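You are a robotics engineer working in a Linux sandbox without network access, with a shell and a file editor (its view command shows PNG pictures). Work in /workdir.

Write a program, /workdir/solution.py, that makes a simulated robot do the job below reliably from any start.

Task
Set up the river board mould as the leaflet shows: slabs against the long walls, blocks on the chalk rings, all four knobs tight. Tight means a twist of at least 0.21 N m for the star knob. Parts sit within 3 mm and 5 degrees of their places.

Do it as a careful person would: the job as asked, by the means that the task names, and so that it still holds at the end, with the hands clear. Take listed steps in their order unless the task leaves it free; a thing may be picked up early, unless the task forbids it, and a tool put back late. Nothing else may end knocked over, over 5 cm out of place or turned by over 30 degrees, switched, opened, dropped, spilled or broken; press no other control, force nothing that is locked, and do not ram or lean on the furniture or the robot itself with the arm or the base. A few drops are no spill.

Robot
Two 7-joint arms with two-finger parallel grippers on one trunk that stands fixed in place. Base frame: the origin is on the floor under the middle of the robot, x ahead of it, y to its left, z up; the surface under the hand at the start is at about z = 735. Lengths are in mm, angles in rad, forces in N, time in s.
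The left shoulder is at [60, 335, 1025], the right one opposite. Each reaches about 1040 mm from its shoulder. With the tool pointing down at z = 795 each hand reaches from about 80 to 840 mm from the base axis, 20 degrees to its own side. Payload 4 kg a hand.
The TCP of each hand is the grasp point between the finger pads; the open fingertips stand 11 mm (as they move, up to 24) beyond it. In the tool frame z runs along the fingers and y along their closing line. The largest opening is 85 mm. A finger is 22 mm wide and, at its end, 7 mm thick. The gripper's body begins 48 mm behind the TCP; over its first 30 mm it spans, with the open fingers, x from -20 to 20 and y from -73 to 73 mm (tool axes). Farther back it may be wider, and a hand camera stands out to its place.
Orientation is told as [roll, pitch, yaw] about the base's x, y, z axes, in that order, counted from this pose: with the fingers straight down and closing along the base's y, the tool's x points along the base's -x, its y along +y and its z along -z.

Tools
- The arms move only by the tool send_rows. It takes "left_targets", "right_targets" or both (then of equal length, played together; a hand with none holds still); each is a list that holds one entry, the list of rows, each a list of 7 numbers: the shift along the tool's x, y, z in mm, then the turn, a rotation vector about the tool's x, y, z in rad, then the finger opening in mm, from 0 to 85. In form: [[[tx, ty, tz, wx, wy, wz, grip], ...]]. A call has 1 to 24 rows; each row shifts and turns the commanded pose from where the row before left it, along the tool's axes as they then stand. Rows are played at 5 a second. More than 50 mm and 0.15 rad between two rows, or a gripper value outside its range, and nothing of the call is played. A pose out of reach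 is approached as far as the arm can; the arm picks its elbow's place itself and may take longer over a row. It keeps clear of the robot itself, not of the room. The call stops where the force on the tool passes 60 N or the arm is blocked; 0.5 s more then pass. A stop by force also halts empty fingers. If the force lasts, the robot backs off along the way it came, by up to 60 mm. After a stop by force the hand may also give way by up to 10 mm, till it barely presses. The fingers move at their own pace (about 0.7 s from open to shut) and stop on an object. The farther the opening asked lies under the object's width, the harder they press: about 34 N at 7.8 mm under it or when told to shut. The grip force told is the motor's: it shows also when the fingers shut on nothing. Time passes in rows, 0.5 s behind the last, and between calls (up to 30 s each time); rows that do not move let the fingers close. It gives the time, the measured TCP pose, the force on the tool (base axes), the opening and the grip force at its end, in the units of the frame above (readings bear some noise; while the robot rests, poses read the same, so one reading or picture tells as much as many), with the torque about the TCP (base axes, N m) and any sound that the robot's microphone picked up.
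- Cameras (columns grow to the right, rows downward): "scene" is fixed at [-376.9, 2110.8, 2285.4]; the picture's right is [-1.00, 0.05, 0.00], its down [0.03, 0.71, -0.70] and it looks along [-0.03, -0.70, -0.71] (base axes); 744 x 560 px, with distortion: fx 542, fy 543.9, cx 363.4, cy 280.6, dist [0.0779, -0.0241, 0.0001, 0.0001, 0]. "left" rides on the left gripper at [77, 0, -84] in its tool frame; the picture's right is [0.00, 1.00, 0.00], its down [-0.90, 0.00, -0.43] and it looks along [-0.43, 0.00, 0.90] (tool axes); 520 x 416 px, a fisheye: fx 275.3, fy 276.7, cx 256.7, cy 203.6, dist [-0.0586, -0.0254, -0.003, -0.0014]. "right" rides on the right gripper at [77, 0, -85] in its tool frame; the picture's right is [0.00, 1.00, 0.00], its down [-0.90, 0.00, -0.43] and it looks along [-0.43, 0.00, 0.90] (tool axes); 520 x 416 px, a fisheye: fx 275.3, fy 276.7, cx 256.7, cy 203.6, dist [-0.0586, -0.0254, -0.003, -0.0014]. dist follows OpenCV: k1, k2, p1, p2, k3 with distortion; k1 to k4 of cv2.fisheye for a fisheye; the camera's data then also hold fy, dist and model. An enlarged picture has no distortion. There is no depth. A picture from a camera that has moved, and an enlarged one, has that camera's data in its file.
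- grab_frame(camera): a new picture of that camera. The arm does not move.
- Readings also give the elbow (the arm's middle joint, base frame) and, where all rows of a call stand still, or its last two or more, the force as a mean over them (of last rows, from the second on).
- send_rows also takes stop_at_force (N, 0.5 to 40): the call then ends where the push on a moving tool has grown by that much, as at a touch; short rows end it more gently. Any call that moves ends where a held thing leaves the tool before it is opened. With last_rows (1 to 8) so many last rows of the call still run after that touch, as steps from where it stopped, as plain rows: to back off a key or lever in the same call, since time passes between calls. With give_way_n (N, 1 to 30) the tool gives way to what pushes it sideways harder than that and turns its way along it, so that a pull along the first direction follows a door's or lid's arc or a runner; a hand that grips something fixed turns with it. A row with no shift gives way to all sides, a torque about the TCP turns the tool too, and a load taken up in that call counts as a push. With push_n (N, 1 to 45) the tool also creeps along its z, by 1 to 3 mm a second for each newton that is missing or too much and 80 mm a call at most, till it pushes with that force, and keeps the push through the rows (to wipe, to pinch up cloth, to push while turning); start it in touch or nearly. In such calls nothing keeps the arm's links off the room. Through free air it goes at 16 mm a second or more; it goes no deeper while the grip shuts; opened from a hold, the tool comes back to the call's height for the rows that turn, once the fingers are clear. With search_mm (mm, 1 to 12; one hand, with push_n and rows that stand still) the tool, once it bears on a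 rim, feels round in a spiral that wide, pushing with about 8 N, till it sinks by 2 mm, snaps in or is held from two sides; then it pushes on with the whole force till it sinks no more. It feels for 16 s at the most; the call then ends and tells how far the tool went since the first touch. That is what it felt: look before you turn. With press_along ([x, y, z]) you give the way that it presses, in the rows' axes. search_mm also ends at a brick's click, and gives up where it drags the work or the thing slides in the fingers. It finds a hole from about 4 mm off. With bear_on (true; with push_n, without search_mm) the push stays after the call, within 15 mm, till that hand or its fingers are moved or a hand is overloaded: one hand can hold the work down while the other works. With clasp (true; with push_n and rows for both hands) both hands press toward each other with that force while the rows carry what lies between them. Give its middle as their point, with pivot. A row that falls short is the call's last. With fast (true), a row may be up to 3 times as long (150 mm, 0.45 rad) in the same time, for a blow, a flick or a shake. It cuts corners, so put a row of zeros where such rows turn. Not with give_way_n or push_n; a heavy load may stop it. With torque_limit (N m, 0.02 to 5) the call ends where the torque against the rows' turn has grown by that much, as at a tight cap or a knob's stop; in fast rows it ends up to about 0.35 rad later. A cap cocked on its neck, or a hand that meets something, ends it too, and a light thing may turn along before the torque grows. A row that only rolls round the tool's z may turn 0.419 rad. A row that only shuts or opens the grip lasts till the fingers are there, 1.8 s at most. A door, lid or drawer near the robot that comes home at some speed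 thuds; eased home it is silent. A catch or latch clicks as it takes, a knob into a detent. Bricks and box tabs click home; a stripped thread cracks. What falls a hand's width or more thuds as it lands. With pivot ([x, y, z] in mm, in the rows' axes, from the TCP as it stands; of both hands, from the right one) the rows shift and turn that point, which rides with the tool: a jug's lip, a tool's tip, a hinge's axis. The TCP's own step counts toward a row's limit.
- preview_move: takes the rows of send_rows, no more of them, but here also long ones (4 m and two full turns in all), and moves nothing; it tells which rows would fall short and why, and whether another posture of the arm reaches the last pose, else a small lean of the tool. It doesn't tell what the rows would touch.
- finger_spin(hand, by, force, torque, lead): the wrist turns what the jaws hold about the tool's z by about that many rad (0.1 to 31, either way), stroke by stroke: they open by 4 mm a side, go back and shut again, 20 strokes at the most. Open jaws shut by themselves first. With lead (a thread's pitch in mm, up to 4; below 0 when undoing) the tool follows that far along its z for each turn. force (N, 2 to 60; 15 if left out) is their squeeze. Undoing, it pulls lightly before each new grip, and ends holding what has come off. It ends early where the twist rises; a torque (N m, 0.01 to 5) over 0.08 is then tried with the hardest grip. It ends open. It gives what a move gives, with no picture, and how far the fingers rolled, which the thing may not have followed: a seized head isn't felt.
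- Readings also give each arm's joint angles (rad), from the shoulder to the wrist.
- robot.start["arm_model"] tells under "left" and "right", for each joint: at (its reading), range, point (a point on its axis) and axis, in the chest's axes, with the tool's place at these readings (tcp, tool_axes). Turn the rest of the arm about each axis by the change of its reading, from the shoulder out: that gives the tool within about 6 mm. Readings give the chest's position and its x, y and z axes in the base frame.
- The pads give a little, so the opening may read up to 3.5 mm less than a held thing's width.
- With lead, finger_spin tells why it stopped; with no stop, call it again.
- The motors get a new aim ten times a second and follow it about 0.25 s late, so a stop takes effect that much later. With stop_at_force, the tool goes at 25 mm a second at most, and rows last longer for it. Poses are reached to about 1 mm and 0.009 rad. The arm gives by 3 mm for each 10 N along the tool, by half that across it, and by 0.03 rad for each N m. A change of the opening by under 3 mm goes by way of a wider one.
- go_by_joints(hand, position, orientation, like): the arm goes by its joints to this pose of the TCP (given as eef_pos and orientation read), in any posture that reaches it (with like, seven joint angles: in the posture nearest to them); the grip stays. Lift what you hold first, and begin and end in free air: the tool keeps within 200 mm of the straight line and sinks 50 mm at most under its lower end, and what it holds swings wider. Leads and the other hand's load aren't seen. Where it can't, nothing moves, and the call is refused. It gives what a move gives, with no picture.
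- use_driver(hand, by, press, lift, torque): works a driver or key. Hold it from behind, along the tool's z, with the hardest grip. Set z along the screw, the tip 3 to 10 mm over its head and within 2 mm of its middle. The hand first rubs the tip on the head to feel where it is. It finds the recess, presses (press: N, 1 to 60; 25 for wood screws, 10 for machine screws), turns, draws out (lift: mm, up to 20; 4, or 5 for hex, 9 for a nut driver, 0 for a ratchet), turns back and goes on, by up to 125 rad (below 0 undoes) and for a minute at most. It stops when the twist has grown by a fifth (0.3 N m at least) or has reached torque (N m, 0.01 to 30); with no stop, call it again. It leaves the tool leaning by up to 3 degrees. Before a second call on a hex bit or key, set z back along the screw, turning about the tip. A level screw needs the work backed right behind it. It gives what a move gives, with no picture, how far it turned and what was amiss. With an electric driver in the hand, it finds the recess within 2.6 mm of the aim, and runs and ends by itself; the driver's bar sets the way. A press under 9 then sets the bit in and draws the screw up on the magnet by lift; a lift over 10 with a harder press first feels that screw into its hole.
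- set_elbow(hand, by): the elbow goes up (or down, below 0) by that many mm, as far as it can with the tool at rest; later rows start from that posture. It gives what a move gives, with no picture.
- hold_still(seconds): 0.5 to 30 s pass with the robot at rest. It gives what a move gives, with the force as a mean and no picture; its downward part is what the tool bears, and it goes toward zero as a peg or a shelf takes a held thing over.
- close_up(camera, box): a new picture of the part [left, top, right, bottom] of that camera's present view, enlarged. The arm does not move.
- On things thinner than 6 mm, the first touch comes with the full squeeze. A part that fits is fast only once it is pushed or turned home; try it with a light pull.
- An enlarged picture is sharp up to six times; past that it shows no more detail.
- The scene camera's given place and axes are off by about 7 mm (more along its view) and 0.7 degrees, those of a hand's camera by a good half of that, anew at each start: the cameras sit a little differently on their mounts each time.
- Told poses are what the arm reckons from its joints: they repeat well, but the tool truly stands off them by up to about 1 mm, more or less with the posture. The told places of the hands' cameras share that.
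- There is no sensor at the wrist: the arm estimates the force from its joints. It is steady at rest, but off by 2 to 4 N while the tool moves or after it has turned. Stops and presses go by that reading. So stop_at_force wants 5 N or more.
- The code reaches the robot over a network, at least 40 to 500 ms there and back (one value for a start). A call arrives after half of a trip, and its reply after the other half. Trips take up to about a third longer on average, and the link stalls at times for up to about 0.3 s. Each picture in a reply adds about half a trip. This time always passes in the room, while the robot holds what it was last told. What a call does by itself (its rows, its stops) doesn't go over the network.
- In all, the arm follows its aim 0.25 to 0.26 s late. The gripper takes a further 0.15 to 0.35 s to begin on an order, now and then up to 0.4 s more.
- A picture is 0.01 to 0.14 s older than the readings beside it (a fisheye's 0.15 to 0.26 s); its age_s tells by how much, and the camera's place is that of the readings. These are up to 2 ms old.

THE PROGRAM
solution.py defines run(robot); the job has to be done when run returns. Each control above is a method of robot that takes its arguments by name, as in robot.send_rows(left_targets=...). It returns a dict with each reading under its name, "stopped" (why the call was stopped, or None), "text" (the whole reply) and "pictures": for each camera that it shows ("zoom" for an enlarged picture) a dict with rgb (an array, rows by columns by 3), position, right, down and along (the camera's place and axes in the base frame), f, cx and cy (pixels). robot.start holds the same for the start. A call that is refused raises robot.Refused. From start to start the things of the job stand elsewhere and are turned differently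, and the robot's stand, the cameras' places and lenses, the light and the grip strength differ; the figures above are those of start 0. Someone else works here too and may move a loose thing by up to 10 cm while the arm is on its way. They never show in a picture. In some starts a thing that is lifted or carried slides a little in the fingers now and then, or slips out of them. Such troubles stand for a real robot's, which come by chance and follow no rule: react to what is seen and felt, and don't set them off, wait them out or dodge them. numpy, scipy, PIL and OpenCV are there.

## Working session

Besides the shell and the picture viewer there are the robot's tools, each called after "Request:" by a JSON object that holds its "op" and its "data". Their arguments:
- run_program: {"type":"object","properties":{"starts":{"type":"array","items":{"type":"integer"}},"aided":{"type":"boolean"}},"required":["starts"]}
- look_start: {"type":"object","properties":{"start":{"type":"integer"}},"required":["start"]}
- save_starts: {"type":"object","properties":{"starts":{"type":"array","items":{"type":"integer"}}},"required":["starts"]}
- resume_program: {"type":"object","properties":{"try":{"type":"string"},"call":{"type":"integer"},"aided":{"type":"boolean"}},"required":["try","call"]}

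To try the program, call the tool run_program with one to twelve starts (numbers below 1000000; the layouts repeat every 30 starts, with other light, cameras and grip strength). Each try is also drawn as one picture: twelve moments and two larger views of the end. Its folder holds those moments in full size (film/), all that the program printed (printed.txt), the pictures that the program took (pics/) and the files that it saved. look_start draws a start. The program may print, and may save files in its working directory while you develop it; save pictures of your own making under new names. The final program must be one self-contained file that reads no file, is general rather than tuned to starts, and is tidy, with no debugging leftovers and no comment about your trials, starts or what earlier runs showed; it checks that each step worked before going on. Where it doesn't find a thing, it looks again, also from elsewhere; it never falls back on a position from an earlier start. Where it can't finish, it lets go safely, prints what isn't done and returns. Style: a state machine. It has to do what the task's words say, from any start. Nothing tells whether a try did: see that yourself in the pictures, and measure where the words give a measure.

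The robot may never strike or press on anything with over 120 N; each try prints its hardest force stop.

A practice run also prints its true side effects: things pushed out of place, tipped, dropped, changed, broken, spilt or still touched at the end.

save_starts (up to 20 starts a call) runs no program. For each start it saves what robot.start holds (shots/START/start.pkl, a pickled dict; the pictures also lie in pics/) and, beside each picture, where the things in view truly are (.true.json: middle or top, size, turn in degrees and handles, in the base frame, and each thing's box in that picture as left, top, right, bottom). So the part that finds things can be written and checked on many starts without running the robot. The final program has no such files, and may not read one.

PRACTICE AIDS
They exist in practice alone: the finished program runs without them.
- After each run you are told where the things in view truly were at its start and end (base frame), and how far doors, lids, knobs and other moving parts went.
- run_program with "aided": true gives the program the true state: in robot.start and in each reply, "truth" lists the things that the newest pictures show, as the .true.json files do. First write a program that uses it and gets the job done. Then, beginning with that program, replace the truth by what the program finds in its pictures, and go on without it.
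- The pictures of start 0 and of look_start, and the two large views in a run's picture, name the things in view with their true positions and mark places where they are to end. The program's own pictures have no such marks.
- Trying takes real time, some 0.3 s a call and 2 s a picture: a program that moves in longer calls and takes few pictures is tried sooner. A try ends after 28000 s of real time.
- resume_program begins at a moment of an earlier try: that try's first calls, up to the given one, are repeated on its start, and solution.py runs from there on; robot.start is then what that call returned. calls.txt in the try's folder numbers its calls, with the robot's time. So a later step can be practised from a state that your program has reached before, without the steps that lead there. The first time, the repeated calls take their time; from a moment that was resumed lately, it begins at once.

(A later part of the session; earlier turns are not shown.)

```bash
cd /workdir && ls -la . src runs && cat build.py && cat src/_head.py src/a_geom.py src/b_view.py
```

```text
.:
total 244
drwxr-xr-x  7 agent agent  4096 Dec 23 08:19 .
drwxr-xr-x 22 root  root   4096 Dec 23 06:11 ..
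-rw-r--r--  1 agent agent  2781 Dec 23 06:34 ba0.py
-rw-r--r--  1 agent agent  1195 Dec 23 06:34 ba1.py
-rw-r--r--  1 agent agent   274 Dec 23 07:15 build.py
-rw-r--r--  1 agent agent   773 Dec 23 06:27 common.py
-rw-r--r--  1 agent agent   176 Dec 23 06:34 d5r.npy
-rw-r--r--  1 agent agent  3416 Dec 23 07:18 dev.py
-rw-r--r--  1 agent agent   860 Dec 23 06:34 geo.py
-rw-r--r--  1 agent agent   721 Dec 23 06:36 geo2.py
-rw-r--r--  1 agent agent  2492 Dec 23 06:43 geo3.py
-rw-r--r--  1 agent agent  1209 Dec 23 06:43 geo4.py
-rw-r--r--  1 agent agent   666 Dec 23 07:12 geo5.py
-rw-r--r--  1 agent agent   638 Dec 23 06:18 lay.py
-rw-r--r--  1 agent agent 56198 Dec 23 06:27 lay.txt
-rw-r--r--  1 agent agent   457 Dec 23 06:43 m2.pkl
drwxr-xr-x  2 agent agent  4096 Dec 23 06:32 pics
drwxr-xr-x 21 agent agent  4096 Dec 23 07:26 runs
-rw-r--r--  1 agent agent   239 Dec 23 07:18 sh.py
-rw-r--r--  1 agent agent   754 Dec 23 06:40 sheet.py
drwxr-xr-x 42 agent agent  4096 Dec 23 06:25 shots
-rw-r--r--  1 agent agent 29682 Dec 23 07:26 solution.py
drwxr-xr-x  2 agent agent  4096 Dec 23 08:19 src
drwxr-xr-x  3 agent agent  4096 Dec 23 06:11 start0
-rw-r--r--  1 agent agent   647 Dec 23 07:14 t1.py
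-rw-r--r--  1 agent agent   964 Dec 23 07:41 t2.py
-rw-r--r--  1 agent agent  2193 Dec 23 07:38 t3.py
-rw-r--r--  1 agent agent  1196 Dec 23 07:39 t4.py
-rw-r--r--  1 agent agent   973 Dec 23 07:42 t5.py
-rw-r--r--  1 agent agent   836 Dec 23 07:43 t6.py
-rw-r--r--  1 agent agent  1429 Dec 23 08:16 t7.py
-rw-r--r--  1 agent agent   838 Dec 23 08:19 t8.py
-rw-r--r--  1 agent agent  2091 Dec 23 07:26 trace.py
-rw-r--r--  1 agent agent  2335 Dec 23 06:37 x2.py
-rw-r--r--  1 agent agent  1695 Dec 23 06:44 x3.py
-rw-r--r--  1 agent agent   588 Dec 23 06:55 x4.py
-rw-r--r--  1 agent agent   613 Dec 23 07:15 x5.py
-rw-r--r--  1 agent agent  1356 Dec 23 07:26 x6.py
-rw-r--r--  1 agent agent  4047 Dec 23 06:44 xb2.py
-rw-r--r--  1 agent agent  2146 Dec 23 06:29 xbase.py
-rw-r--r--  1 agent agent   337 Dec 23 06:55 xr.py

runs:
total 84
drwxr-xr-x 21 agent agent 4096 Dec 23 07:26 .
drwxr-xr-x  7 agent agent 4096 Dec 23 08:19 ..
drwxr-xr-x  3 agent agent 4096 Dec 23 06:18 002_start1
drwxr-xr-x  4 agent agent 4096 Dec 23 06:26 004_start0
drwxr-xr-x  4 agent agent 4096 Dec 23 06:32 005_start5
drwxr-xr-x  4 agent agent 4096 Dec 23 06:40 006_start2
drwxr-xr-x  4 agent agent 4096 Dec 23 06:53 007_start5
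drwxr-xr-x  4 agent agent 4096 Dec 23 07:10 008_start5
drwxr-xr-x  4 agent agent 4096 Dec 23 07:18 009_start1
drwxr-xr-x  4 agent agent 4096 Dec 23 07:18 009_start19
drwxr-xr-x  4 agent agent 4096 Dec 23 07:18 009_start27
drwxr-xr-x  4 agent agent 4096 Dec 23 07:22 010_start0
drwxr-xr-x  4 agent agent 4096 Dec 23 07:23 010_start11
drwxr-xr-x  4 agent agent 4096 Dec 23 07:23 010_start13
drwxr-xr-x  4 agent agent 4096 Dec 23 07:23 010_start2
drwxr-xr-x  4 agent agent 4096 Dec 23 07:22 010_start23
drwxr-xr-x  4 agent agent 4096 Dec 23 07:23 010_start25
drwxr-xr-x  4 agent agent 4096 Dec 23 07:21 010_start4
drwxr-xr-x  4 agent agent 4096 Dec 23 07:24 010_start8
drwxr-xr-x  4 agent agent 4096 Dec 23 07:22 010_start9
drwxr-xr-x  4 agent agent 4096 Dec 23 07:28 011_start4

src:
total 68
drwxr-xr-x 2 agent agent  4096 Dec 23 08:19 .
drwxr-xr-x 7 agent agent  4096 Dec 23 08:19 ..
-rw-r--r-- 1 agent agent   160 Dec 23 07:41 _head.py
-rw-r--r-- 1 agent agent  2683 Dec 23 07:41 a_geom.py
-rw-r--r-- 1 agent agent  3216 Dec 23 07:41 b_view.py
-rw-r--r-- 1 agent agent  9180 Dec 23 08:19 c_edges.py
-rw-r--r-- 1 agent agent  6533 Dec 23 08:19 d_parts.py
-rw-r--r-- 1 agent agent 10252 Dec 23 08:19 e_find.py
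-rw-r--r-- 1 agent agent  8060 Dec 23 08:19 f_arm.py
-rw-r--r-- 1 agent agent  7926 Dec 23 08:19 g_bench.py
import glob,sys
s=''.join(open(f).read() for f in ['/workdir/src/_head.py']+sorted(glob.glob('/workdir/src/[a-z]*.py')))
for a in sys.argv[1:]: s+=open(a).read()
open('/workdir/solution.py','w').write(s.rstrip()+'\n');compile(s,'s','exec');print(len(s.split('\n')),'lines')
import functools
import itertools
import math

import cv2
import numpy as np
from scipy.linalg import block_diag
from scipy.spatial.transform import Rotation


# ---------------------------------------------------------------- rigid frames

EX, EY, EZ = np.eye(3)
TOOL_DOWN = np.diag([-1.0, 1.0, -1.0])
LATTICE = np.array(list(itertools.product(np.linspace(-1, 1, 5), repeat=3)))


def turn(vector):
    """Rotation matrix of a rotation vector."""
    return Rotation.from_rotvec(np.array(vector, float)).as_matrix()


def turn_of(rot):
    return Rotation.from_matrix(rot).as_rotvec()


def about(axis, degrees):
    return turn(np.asarray(axis) * math.radians(degrees))


def frame(place=(0, 0, 0), rot=None):
    pose = np.eye(4)
    pose[:3, 3] = place
    if rot is not None:
        pose[:3, :3] = rot
    return pose


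def inverse(pose):
    return frame(-pose[:3, :3].T @ pose[:3, 3], pose[:3, :3].T)


def carry(pose, points):
    return np.asarray(points, float) @ pose[:3, :3].T + pose[:3, 3]


def shifted(pose, by):
    return frame(pose[:3, 3] + by, pose[:3, :3])


def unit(vectors):
    vectors = np.asarray(vectors, float)
    return vectors / (np.linalg.norm(vectors, axis=-1, keepdims=True) + 1e-12)


def size(vector):
    return float(np.linalg.norm(vector))


def angle_between(a, b):
    return math.degrees(math.acos(np.clip(unit(a) @ unit(b), -1, 1)))


def heading(vector):
    return math.degrees(math.atan2(vector[1], vector[0]))


def wrapped(degrees, period=360.0):
    return (degrees + period / 2) % period - period / 2


def swing(a, b):
    """The least rotation that takes direction a to direction b."""
    return turn(unit(np.cross(a, b)) * math.radians(angle_between(a, b)))


def pointing_down(place, yaw):
    return frame(place, about(EZ, yaw) @ TOOL_DOWN)


def box_between(low, high, pose=None):
    """An oriented box: its pose and its half sizes."""
    low, high = np.minimum(low, high).astype(float), np.maximum(low, high).astype(float)
    middle = frame((low + high) / 2)
    return (middle if pose is None else pose @ middle), (high - low) / 2


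def placed(boxes, pose):
    return [(pose @ middle, half) for middle, half in boxes]


def hidden_by(boxes, eye, points, margin=0.0):
    """Which of the points lie behind one of the boxes, seen from the eye."""
    hidden = np.zeros(len(points), bool)
    for middle, half in boxes:
        start = (eye - middle[:3, 3]) @ middle[:3, :3]
        way = (points - eye) @ middle[:3, :3] + 1e-9
        a, b = (-half - margin - start) / way, (half + margin - start) / way
        enter, leave = np.minimum(a, b).max(1), np.maximum(a, b).min(1)
        hidden |= (enter < leave) & (leave > 0) & (enter < 1 - 3.0 / np.linalg.norm(way, axis=1))
    return hidden


def ramp(values, low, high):
    return np.clip((values - low) / (high - low), 0, 1)


# ---------------------------------------------------------------- pictures

class View:
    """One picture of a hand camera, with the state of that hand when it was taken."""

    def __init__(self, picture, arm):
        self.arm, self.lens = arm, {k: v for k, v in picture.items() if k != "rgb"}
        self.rgb = cv2.GaussianBlur(np.asarray(picture["rgb"], np.float32), (0, 0), 0.6)
        self.tool = told_camera(picture) @ inverse(arm.told_mount)
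        self.gap = arm.gap
        self.clear = self.clear_pixels()

    @property
    def camera(self):
        return self.tool @ self.arm.mount

    @property
    def eye(self):
        return self.camera[:3, 3]

    def tint(self):
        """Red over green and blue over green as logarithms, and the brightness, all free of the camera's cast."""
        rgb = self.rgb / self.arm.white / np.percentile(self.rgb.mean(2)[self.clear > 0], 75) + 0.04
        return np.float32([np.log(rgb[..., 0] / rgb[..., 1]), np.log(rgb[..., 2] / rgb[..., 1]), rgb.mean(2)])

    def clear_pixels(self):
        """1 where the picture shows the room, 0 on its border and on the gripper."""
        v, u = np.indices(self.rgb.shape[:2])
        clear = np.zeros(u.shape, np.uint8)
        clear[4:-4, 4:-4] = 1
        if self.lens.get("model") == "fisheye":
            clear[np.hypot(u - self.lens["cx"], v - self.lens["cy"]) > 0.92 * self.lens["f"]] = 0
        for middle, half in gripper_boxes(self.gap)[:-2]:
            points = carry(inverse(self.arm.mount) @ middle, LATTICE * (half + 1.5))
            pixels = project(self.lens, points[points[:, 2] > 5])
            cv2.fillConvexPoly(clear, cv2.convexHull(np.round(pixels).astype(np.int32)), 0)
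        return clear.astype(np.float32)

    def pixels(self, points):
        return project(self.lens, carry(inverse(self.camera), points))

    def shows(self, pixels):
        return self.sample(pixels, self.clear) > 0.99

    def sample(self, pixels, image=None):
        flat = np.asarray(pixels, np.float32).reshape(-1, 2)
        count = len(flat)
        flat = np.resize(flat, (count // 1024 + 1, 1024, 2))
        image = self.rgb if image is None else image
        values = cv2.remap(image, flat, None, cv2.INTER_LINEAR, borderMode=cv2.BORDER_REPLICATE)
        return values.reshape(-1, *image.shape[2:])[:count].reshape(*pixels.shape[:-1], *image.shape[2:])


def told_camera(picture):
    u, _, v = np.linalg.svd(np.array([picture["right"], picture["down"], picture["along"]]).T)
    return frame(picture["position"], u @ v)


def project(lens, points):
    """Pixel indices of points given in the camera's own frame."""
    x, y, z = points[..., 0], points[..., 1], points[..., 2]
    if lens.get("model") == "fisheye":
        radius = np.hypot(x, y) + 1e-9
        angle = np.minimum(np.arctan2(radius, z), 1.3)
        k, square = lens["dist"], angle * angle
        scale = angle * (1 + square * (k[0] + square * (k[1] + square * (k[2] + square * k[3])))) / radius
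    else:
        scale = 1 / np.maximum(z, 1e-3)
    return np.stack([lens["cx"] - 0.5 + lens["f"] * x * scale,
                     lens["cy"] - 0.5 + lens.get("fy", lens["f"]) * y * scale], -1)
```

```bash
cd /workdir && cat src/c_edges.py src/d_parts.py
```

```text
# ---------------------------------------------------------------- edge models and their fit

SHARP, ROUND = 0, 1


def edge_rows(points, tangents, face_a, face_b, outward, kind=SHARP, sign=0, weight=1.0):
    """Edge samples as rows. Sign is +1 where the picture is brighter outside the edge."""
    columns = [np.broadcast_to(c, points.shape) for c in (points, tangents, face_a, face_b, outward)]
    return np.hstack(columns + [np.broadcast_to([kind, sign, weight], points.shape)])


def along_outline(outline, step):
    """Points, tangents and outward normals along an anticlockwise polygon."""
    corners = np.c_[outline, np.zeros(len(outline))]
    sides = np.roll(corners, -1, 0) - corners
    lengths = np.linalg.norm(sides, axis=1)
    counts = np.ceil(lengths / step).astype(int)
    which = np.repeat(np.arange(len(sides)), counts)
    share = np.concatenate([(np.arange(n) + 0.5) / n for n in counts])
    tangents = unit(sides[which])
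    return corners[which] + sides[which] * share[:, None], tangents, np.cross(tangents, EZ)


def rim(outline, z, up, step=5.0, sign=0, weight=1.0):
    """The edge between a level face, looking up or down, and the sides under its outline."""
    points, tangents, normals = along_outline(outline, step)
    return edge_rows(points + z * EZ, tangents, up * EZ, normals, normals + up * EZ, SHARP, sign, weight)


def mark(outline, z, up, sign=0, step=5.0, weight=1.0):
    """The outline of a hole or of a printed patch in a level face."""
    points, tangents, normals = along_outline(outline, step)
    return edge_rows(points + z * EZ, tangents, up * EZ, up * EZ, normals, SHARP, sign, weight)


def uprights(outline, low, high, step=5.0, sign=0, weight=1.0):
    """The upright edges of a prism; those of a rounded side only show as its contour."""
    corners = np.c_[outline, np.zeros(len(outline))]
    after = np.cross(unit(np.roll(corners, -1, 0) - corners), EZ)
    count = max(2, round((high - low) / step))
    heights = (low + (high - low) * (np.arange(count) + 0.5) / count)[:, None] * EZ
    return np.vstack([edge_rows(corner + heights, EZ, a, b, a + b, SHARP if a @ b < 0.5 else ROUND, sign, weight)
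                      for corner, a, b in zip(corners, np.roll(after, 1, 0), after) if np.cross(a, b)[2] > 0])


def prism(outline, low, high, step=5.0):
    return np.vstack([rim(outline, high, 1, step), rim(outline, low, -1, step), uprights(outline, low, high, step)])


def surface_points(outline, low, high, step=1.2):
    """Points that cover a prism."""
    border = along_outline(outline, step)[0]
    grid = np.mgrid[border[:, 0].min():border[:, 0].max():step, border[:, 1].min():border[:, 1].max():step]
    face = [[*p, 0] for p in grid.reshape(2, -1).T if cv2.pointPolygonTest(np.float32(outline), tuple(p), False) > 0]
    heights = np.linspace(low, high, math.ceil((high - low) / step) + 1)
    return np.vstack([border + z * EZ for z in heights] + [face + z * EZ for z in (low, high)])


def circle(radius, x=0.0, y=0.0, count=36):
    angles = np.arange(count) * 2 * np.pi / count
    return np.c_[x + radius * np.cos(angles), y + radius * np.sin(angles)]


def rectangle(x0, x1, y0, y1):
    return np.array([[x0, y0], [x1, y0], [x1, y1], [x0, y1]], float)


def visible_edges(view, edges, pose, blockers=()):
    """The edge samples that a view shows: their rows, places, tangents and search directions."""
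    eye = (view.eye - pose[:3, 3]) @ pose[:3, :3]
    rays = unit(eye - edges[:, :3])
    a, b = (rays * edges[:, 6:9]).sum(1), (rays * edges[:, 9:12]).sum(1)
    edges = edges[np.where(edges[:, 15] == ROUND, a * b <= 0, np.maximum(a, b) > 0.12)]
    points = carry(pose, edges[:, :3])
    keep = view.shows(view.pixels(points))
    keep[keep] = ~hidden_by(blockers, view.eye, points[keep])
    edges, points = edges[keep], points[keep]
    tangents = edges[:, 3:6] @ pose[:3, :3].T
    across = unit(np.cross(tangents, points - view.eye))
    across *= np.where((across * (edges[:, 12:15] @ pose[:3, :3].T)).sum(1) < 0, -1, 1)[:, None]
    return edges, points, tangents, across


def find_edges(view, edges, pose, reach, blockers=()):
    """Search across each visible edge sample. Gives places, directions, offsets, strengths and noise in mm."""
    edges, points, tangents, across = visible_edges(view, edges, pose, blockers)
    if not len(points):
        return points, across, np.zeros(0), np.zeros(0), np.zeros(0), edges
    pixels = view.pixels(points)
    per_mm = view.pixels(points + across) - pixels
    scale = np.linalg.norm(per_mm, axis=1)
    lengthwise = unit(view.pixels(points + tangents) - pixels)
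    reach = np.maximum(reach * scale, 1.6)
    half = min(60, math.ceil(reach.max() / 0.6))
    step = reach / half
    offsets = step[:, None] * np.arange(-half - 1, half + 2)
    line = pixels[:, None] + offsets[..., None] * unit(per_mm)[:, None]
    colours = sum(view.sample(line + side * lengthwise[:, None]) for side in (-1.2, 0, 1.2)) / 3
    slope = np.gradient(np.log(colours + 25), axis=1) / step[:, None, None]
    sign = edges[:, 16:17]
    response = np.linalg.norm(slope, axis=2) * ((sign == 0) | (sign * slope.sum(2) > 0))
    inner = response[:, 1:-1]
    peaks = (inner >= response[:, :-2]) & (inner > response[:, 2:])
    merit = peaks * np.sqrt(inner) * np.exp(-0.7 * (offsets[:, 1:-1] / reach[:, None]) ** 2)
    rows, best = np.arange(len(points)), merit.argmax(1) + 1
    before, peak, after = (response[rows, best + k] for k in (-1, 0, 1))
    fraction = np.clip(0.5 * (before - after) / np.minimum(before - 2 * peak + after, -1e-9), -0.5, 0.5)
    strength = np.clip((peak - 0.012) / 0.04, 0, 1) * (merit.max(1) > 0)
    return points, across, (offsets[rows, best] + fraction * step) / scale, strength, np.hypot(0.45 / scale, 0.12), edges


def twist_rows(points, directions, centre):
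    """How far each point moves along its direction for a small shift and turn about the centre."""
    return np.hstack([directions, np.cross(points - centre, directions)])


def robust_step(rows, offsets, weights, noise, spread, prior, pull):
    """Least squares with outliers weighted down, against a prior (information matrix, wanted step)."""
    step = np.zeros(rows.shape[1])
    for tolerance in (spread, spread / 2, spread / 3, spread / 4):
        misfit = (offsets - rows @ step) / np.maximum(noise, tolerance)
        weighted = rows.T * (weights / noise ** 2 / (1 + misfit ** 2) ** 2)
        step = np.linalg.solve(weighted @ rows + prior, weighted @ offsets + prior @ pull)
    return step


def stiffness(shift, tilt, axes=np.eye(3)):
    """A prior from the play in mm and degrees along and about the given axes."""
    play = np.r_[np.broadcast_to(shift, 3), np.radians(np.broadcast_to(tilt, 3))]
    both = np.kron(np.eye(2), axes)
    return both @ np.diag(EDGE_REDUNDANCY / play ** 2) @ both.T


EDGE_REDUNDANCY = 8.0


def fit_pose(edges, pose, views, reaches, prior, blockers=()):
    """Move a model onto its edges in the views. Gives the pose and the share of its edges that were found."""
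    anchor = pose
    if not views:
        return pose, 0.0
    for reach in reaches:
        found = [find_edges(view, edges, pose, reach, blockers) for view in views]
        points, across, offsets, strength, noise, rows = (np.concatenate(part) for part in zip(*found))
        if len(points) < 8:
            return pose, 0.0
        pull = np.r_[anchor[:3, 3] - pose[:3, 3], turn_of(anchor[:3, :3] @ pose[:3, :3].T)]
        terms = twist_rows(points, across, pose[:3, 3])
        step = robust_step(terms, offsets, strength * rows[:, 17], noise, reach, prior, pull)
        pose = frame(pose[:3, 3] + step[:3], turn(step[3:]) @ pose[:3, :3])
    return pose, share_found(offsets - terms @ step, strength, noise, rows)


def fit_mount(arm, edges, pose, views, reaches):
    """Fit the camera's place on the hand together with the pose of a level model that all the views show."""
    prior = block_diag(stiffness(5.0, 0.5), stiffness([20, 20, 0.05], [0.02, 0.02, 5]))
    for reach in reaches:
        terms, found = [], []
        for view in views:
            points, across, *rest = find_edges(view, edges, pose, reach)
            on_hand = -twist_rows(points, across, view.eye) @ np.kron(np.eye(2), view.camera[:3, :3])
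            terms.append(np.hstack([on_hand, twist_rows(points, across, pose[:3, 3])]))
            found.append(rest)
        offsets, strength, noise, rows = (np.concatenate(part) for part in zip(*found))
        back = inverse(arm.mount) @ arm.told_mount
        pull = np.r_[back[:3, 3], turn_of(back[:3, :3]), 0, 0, PLATE_Z - pose[2, 3], turn_of(swing(pose[:3, 2], EZ))]
        step = robust_step(np.vstack(terms), offsets, strength * rows[:, 17], np.hypot(noise, 0.25), reach, prior, pull)
        arm.mount = arm.mount @ frame(step[:3], turn(step[3:6]))
        pose = frame(pose[:3, 3] + step[6:9], turn(step[9:]) @ pose[:3, :3])
    return pose, share_found(offsets - np.vstack(terms) @ step, strength, noise, rows)


def share_found(misfit, strength, noise, rows):
    close = np.exp(-0.5 * (misfit / (0.25 + 1.3 * noise)) ** 2)
    return float((close * strength) @ rows[:, 17] / rows[:, 17].sum())


# ---------------------------------------------------------------- the kit and the gripper, in mm

TABLE_Z, BOARD_Z, PLATE_Z = 735.0, 753.0, 769.0
STUD_X, STUD_Y, STUD_HEIGHT = 68.0, 55.0, 61.0
STUDS = [(sx * STUD_X, sy * STUD_Y) for sy in (-1, 1) for sx in (-1, 1)]
GROOVE_Y, RECESS_Y, RECESS_DEPTH = 108.0, -152.0, 3.0
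PLATE_OUTLINE, PLATE_MIDDLE = rectangle(-85, 85, -175, 135), np.array([0.0, -20.0, 0.0])
BOARD_OUTLINE = rectangle(-165, 165, -375, 375)
TUB_LENGTH, TUB_WIDTH, TUB_Z, CLOTH_Z = 310.0, 240.0, 820.0, 765.0
SLAB_BACK, RING_Y = -23.0, -5.0
LIVE_EDGE = [(100, 15.3), (90, 17.5), (80, 19.3), (70, 20.7), (60, 21.3), (50, 21.5), (40, 22.3), (30, 24.0),
             (20, 25.3), (10, 25.3), (0, 24.0), (-10, 21.0), (-20, 17.0), (-30, 14.3), (-40, 14.0), (-50, 14.7),
             (-60, 15.3), (-80, 15.5), (-100, 15.3)]
FINGER_THICKNESS = 14.0


def tip_reach(gap):
    """How far the fingertips stand beyond the TCP at an opening."""
    return min(24.3, math.sqrt(56.9 ** 2 - (gap / 2 - 5.4) ** 2) - 32.1)


def gripper_boxes(gap):
    """The gripper, the wrist and the camera as boxes in the tool frame; the first four are the fingers."""
    tip, half = tip_reach(gap), gap / 2
    sided = [([-11, half, tip - 38], [11, half + 7.5, tip]),
             ([-9, half + 7, tip - 38], [9, half + FINGER_THICKNESS, tip - 5]),
             ([-19.5, half, tip - 56], [19.5, half + 16, tip - 38]),
             ([-14, half + 10, tip - 56], [14, half + 28, tip - 38]),
             ([-19.5, min(half, 8), -90], [19.5, 61 + 0.15 * gap, tip - 56])]
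    boxes = [box_between(np.multiply(low, [1, s, 1]), np.multiply(high, [1, s, 1]))
             for low, high in sided for s in (-1, 1)]
    return boxes + [box_between([-32, -42, -100], [32, 42, -64]), box_between([-46, -46, -300], [46, 46, -100])]


@functools.lru_cache(None)
def gripper_points(gap):
    """Points on the gripper, its wrist and its camera; all but the fingers are taken a little larger."""
    points = []
    for index, (middle, half) in enumerate(gripper_boxes(gap) + [box_between([40, -16, -118], [100, 16, -74])]):
        half = half + (0 if index < 4 else 2)
        step = 3 if index < 4 else 5 if index < 10 else 12
        grid = np.stack(np.meshgrid(*[np.linspace(-h, h, math.ceil(2 * h / step) + 1) for h in half]), -1).reshape(-1, 3)
        points.append(carry(middle, grid[np.isclose(np.abs(grid), half).any(1)]))
    return np.vstack(points)


def plate_edges(studs_from=3.0):
    studs = [uprights(circle(2.8, x, y), studs_from, STUD_HEIGHT - 3, 2.5) for x, y in STUDS]
    return np.vstack([rim(PLATE_OUTLINE, 0, 1, 8, sign=-1), mark(circle(17, 0, RECESS_Y), 0, 1, sign=1)] + studs)


def long_wall_marks():
    return [mark(circle(4, x, 0, 16), 20 * up, up, weight=2) for x in (-STUD_Y, STUD_Y) for up in (-1, 1)]


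def slab_marks():
    return [mark(circle(radius, x, RING_Y), 11, 1, sign)
            for x in (-STUD_Y, STUD_Y) for radius, sign in ((13.0, 1), (14.3, -1))]


def bar_marks():
    return [mark(circle(4.3, x, 0, 20), 5 * up, up, sign=1) for x in (-STUD_X, STUD_X) for up in (-1, 1)]


def knob_marks():
    return [mark(circle(6.8), 10, 1, sign=-1, weight=2), mark(circle(3.2, count=16), 10, 1, sign=1, weight=2),
            mark(circle(3.2, count=16), -10, -1, sign=1)]


def level_marks():
    return [mark(circle(3.7, count=16), 7.5, 1, sign=-1), mark(circle(7.2), 7.5, 1, sign=-1),
            mark(circle(7.7), 7.5, 1, sign=1)]


def grooved_outline():
    notches = [(sx * x, y) for sx in (1, -1) for x, y in [(115, 8), (115, 3), (101, 3), (101, 8)][::sx]]
    return np.array([(-125, -8), (125, -8), (125, 8)] + notches + [(-125, 8)], float)


def star_outline():
    angles = np.arange(72) * np.pi / 36
    radii = 14.6 + 1.3 * np.cos(6 * angles)
    return np.c_[radii * np.cos(angles), radii * np.sin(angles)]


def tub_outline(length, width, corner=30.0):
    arc = circle(corner, count=24)
    return arc + np.sign(arc + 1e-3 * np.roll(arc, -1, 0)) * [length / 2 - corner, width / 2 - corner]


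def tub_edges():
    return np.vstack([mark(tub_outline(TUB_LENGTH - 7, TUB_WIDTH - 7, 26), 0, 1, 1, 8),
                      mark(tub_outline(TUB_LENGTH, TUB_WIDTH), 0, 1, -1, 8)])


def is_red(red, blue, light):
    return ramp(red + blue / 2, 0.2, 0.38)


def is_walnut(red, blue, light):
    return ramp(red + blue / 2, 0.04, 0.1) * ramp(red + blue / 2, 0.42, 0.3)


def is_blue(red, blue, light):
    return ramp(blue - red, 0.3, 0.6)


def is_green(red, blue, light):
    return ramp(blue, -0.25, -0.5) * ramp(red, 0, -0.08)


def is_pine(red, blue, light):
    return ramp(red - blue, 0.14, 0.24) * ramp(np.abs(red + blue / 2), 0.12, 0.06)


def is_grey(red, blue, light):
    return ramp(np.abs(red) + np.abs(blue), 0.28, 0.14)


def is_black(red, blue, light):
    brass = ramp(blue, -0.3, -0.45) * ramp(red, -0.03, 0.05)
    dark = ramp(light - 0.8 * np.minimum(blue, 0), 0.8, 0.4)
    return np.maximum(brass, dark * ramp(np.abs(red) + np.maximum(blue, 0), 0.26, 0.16))


class Kind:
    """A sort of part: prisms (outline, low, high) with marks on them, a colour, and how deep it is gripped."""

    def __init__(self, name, prisms, colour, marks=(), grip_depth=0.0):
        self.name, self.colour, self.grip_depth = name, colour, grip_depth
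        self.cloud = np.vstack([surface_points(*layer) for layer in prisms])
        low, high = self.cloud.min(0), self.cloud.max(0)
        self.length, self.width, self.height = np.round(high - low, 1)
        self.middle_y = (low[1] + high[1]) / 2
        self.round = self.length < 40
        step = 1.5 if self.round else 4.0
        self.edges = np.vstack([prism(*layer, step) for layer in prisms] + list(marks))
        self.box = box_between(low * 0.8, high * 0.8) if self.round else box_between(low, high)


LONG_WALL = Kind("long wall", [(grooved_outline(), -20, 20)], is_red, long_wall_marks(), 27)
SHORT_WALL = Kind("short wall", [(rectangle(-64, 64, -6, 6), -20, 20)], is_red, (), 27)
SLAB = Kind("slab", [(np.array([(-100, SLAB_BACK), (100, SLAB_BACK)] + LIVE_EDGE), -11, 11)], is_walnut, slab_marks(), 8)
BLOCK = Kind("block", [(circle(12, count=48), -9, 9)], is_blue, (), 13)
BAR = Kind("clamp bar", [(rectangle(-86, 86, -12, 12), -5, 5)], is_grey, bar_marks(), 8)
KNOB = Kind("knob", [(star_outline(), -0.5, 9.5), (circle(9), -10, -1)], is_black, knob_marks(), 11)
LEVEL = Kind("spirit level", [(circle(16, count=48), -7.5, 7)], is_green, level_marks(), 10)
KIT = {LONG_WALL: 2, SHORT_WALL: 2, SLAB: 2, BLOCK: 4, BAR: 2, KNOB: 4, LEVEL: 1}
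```

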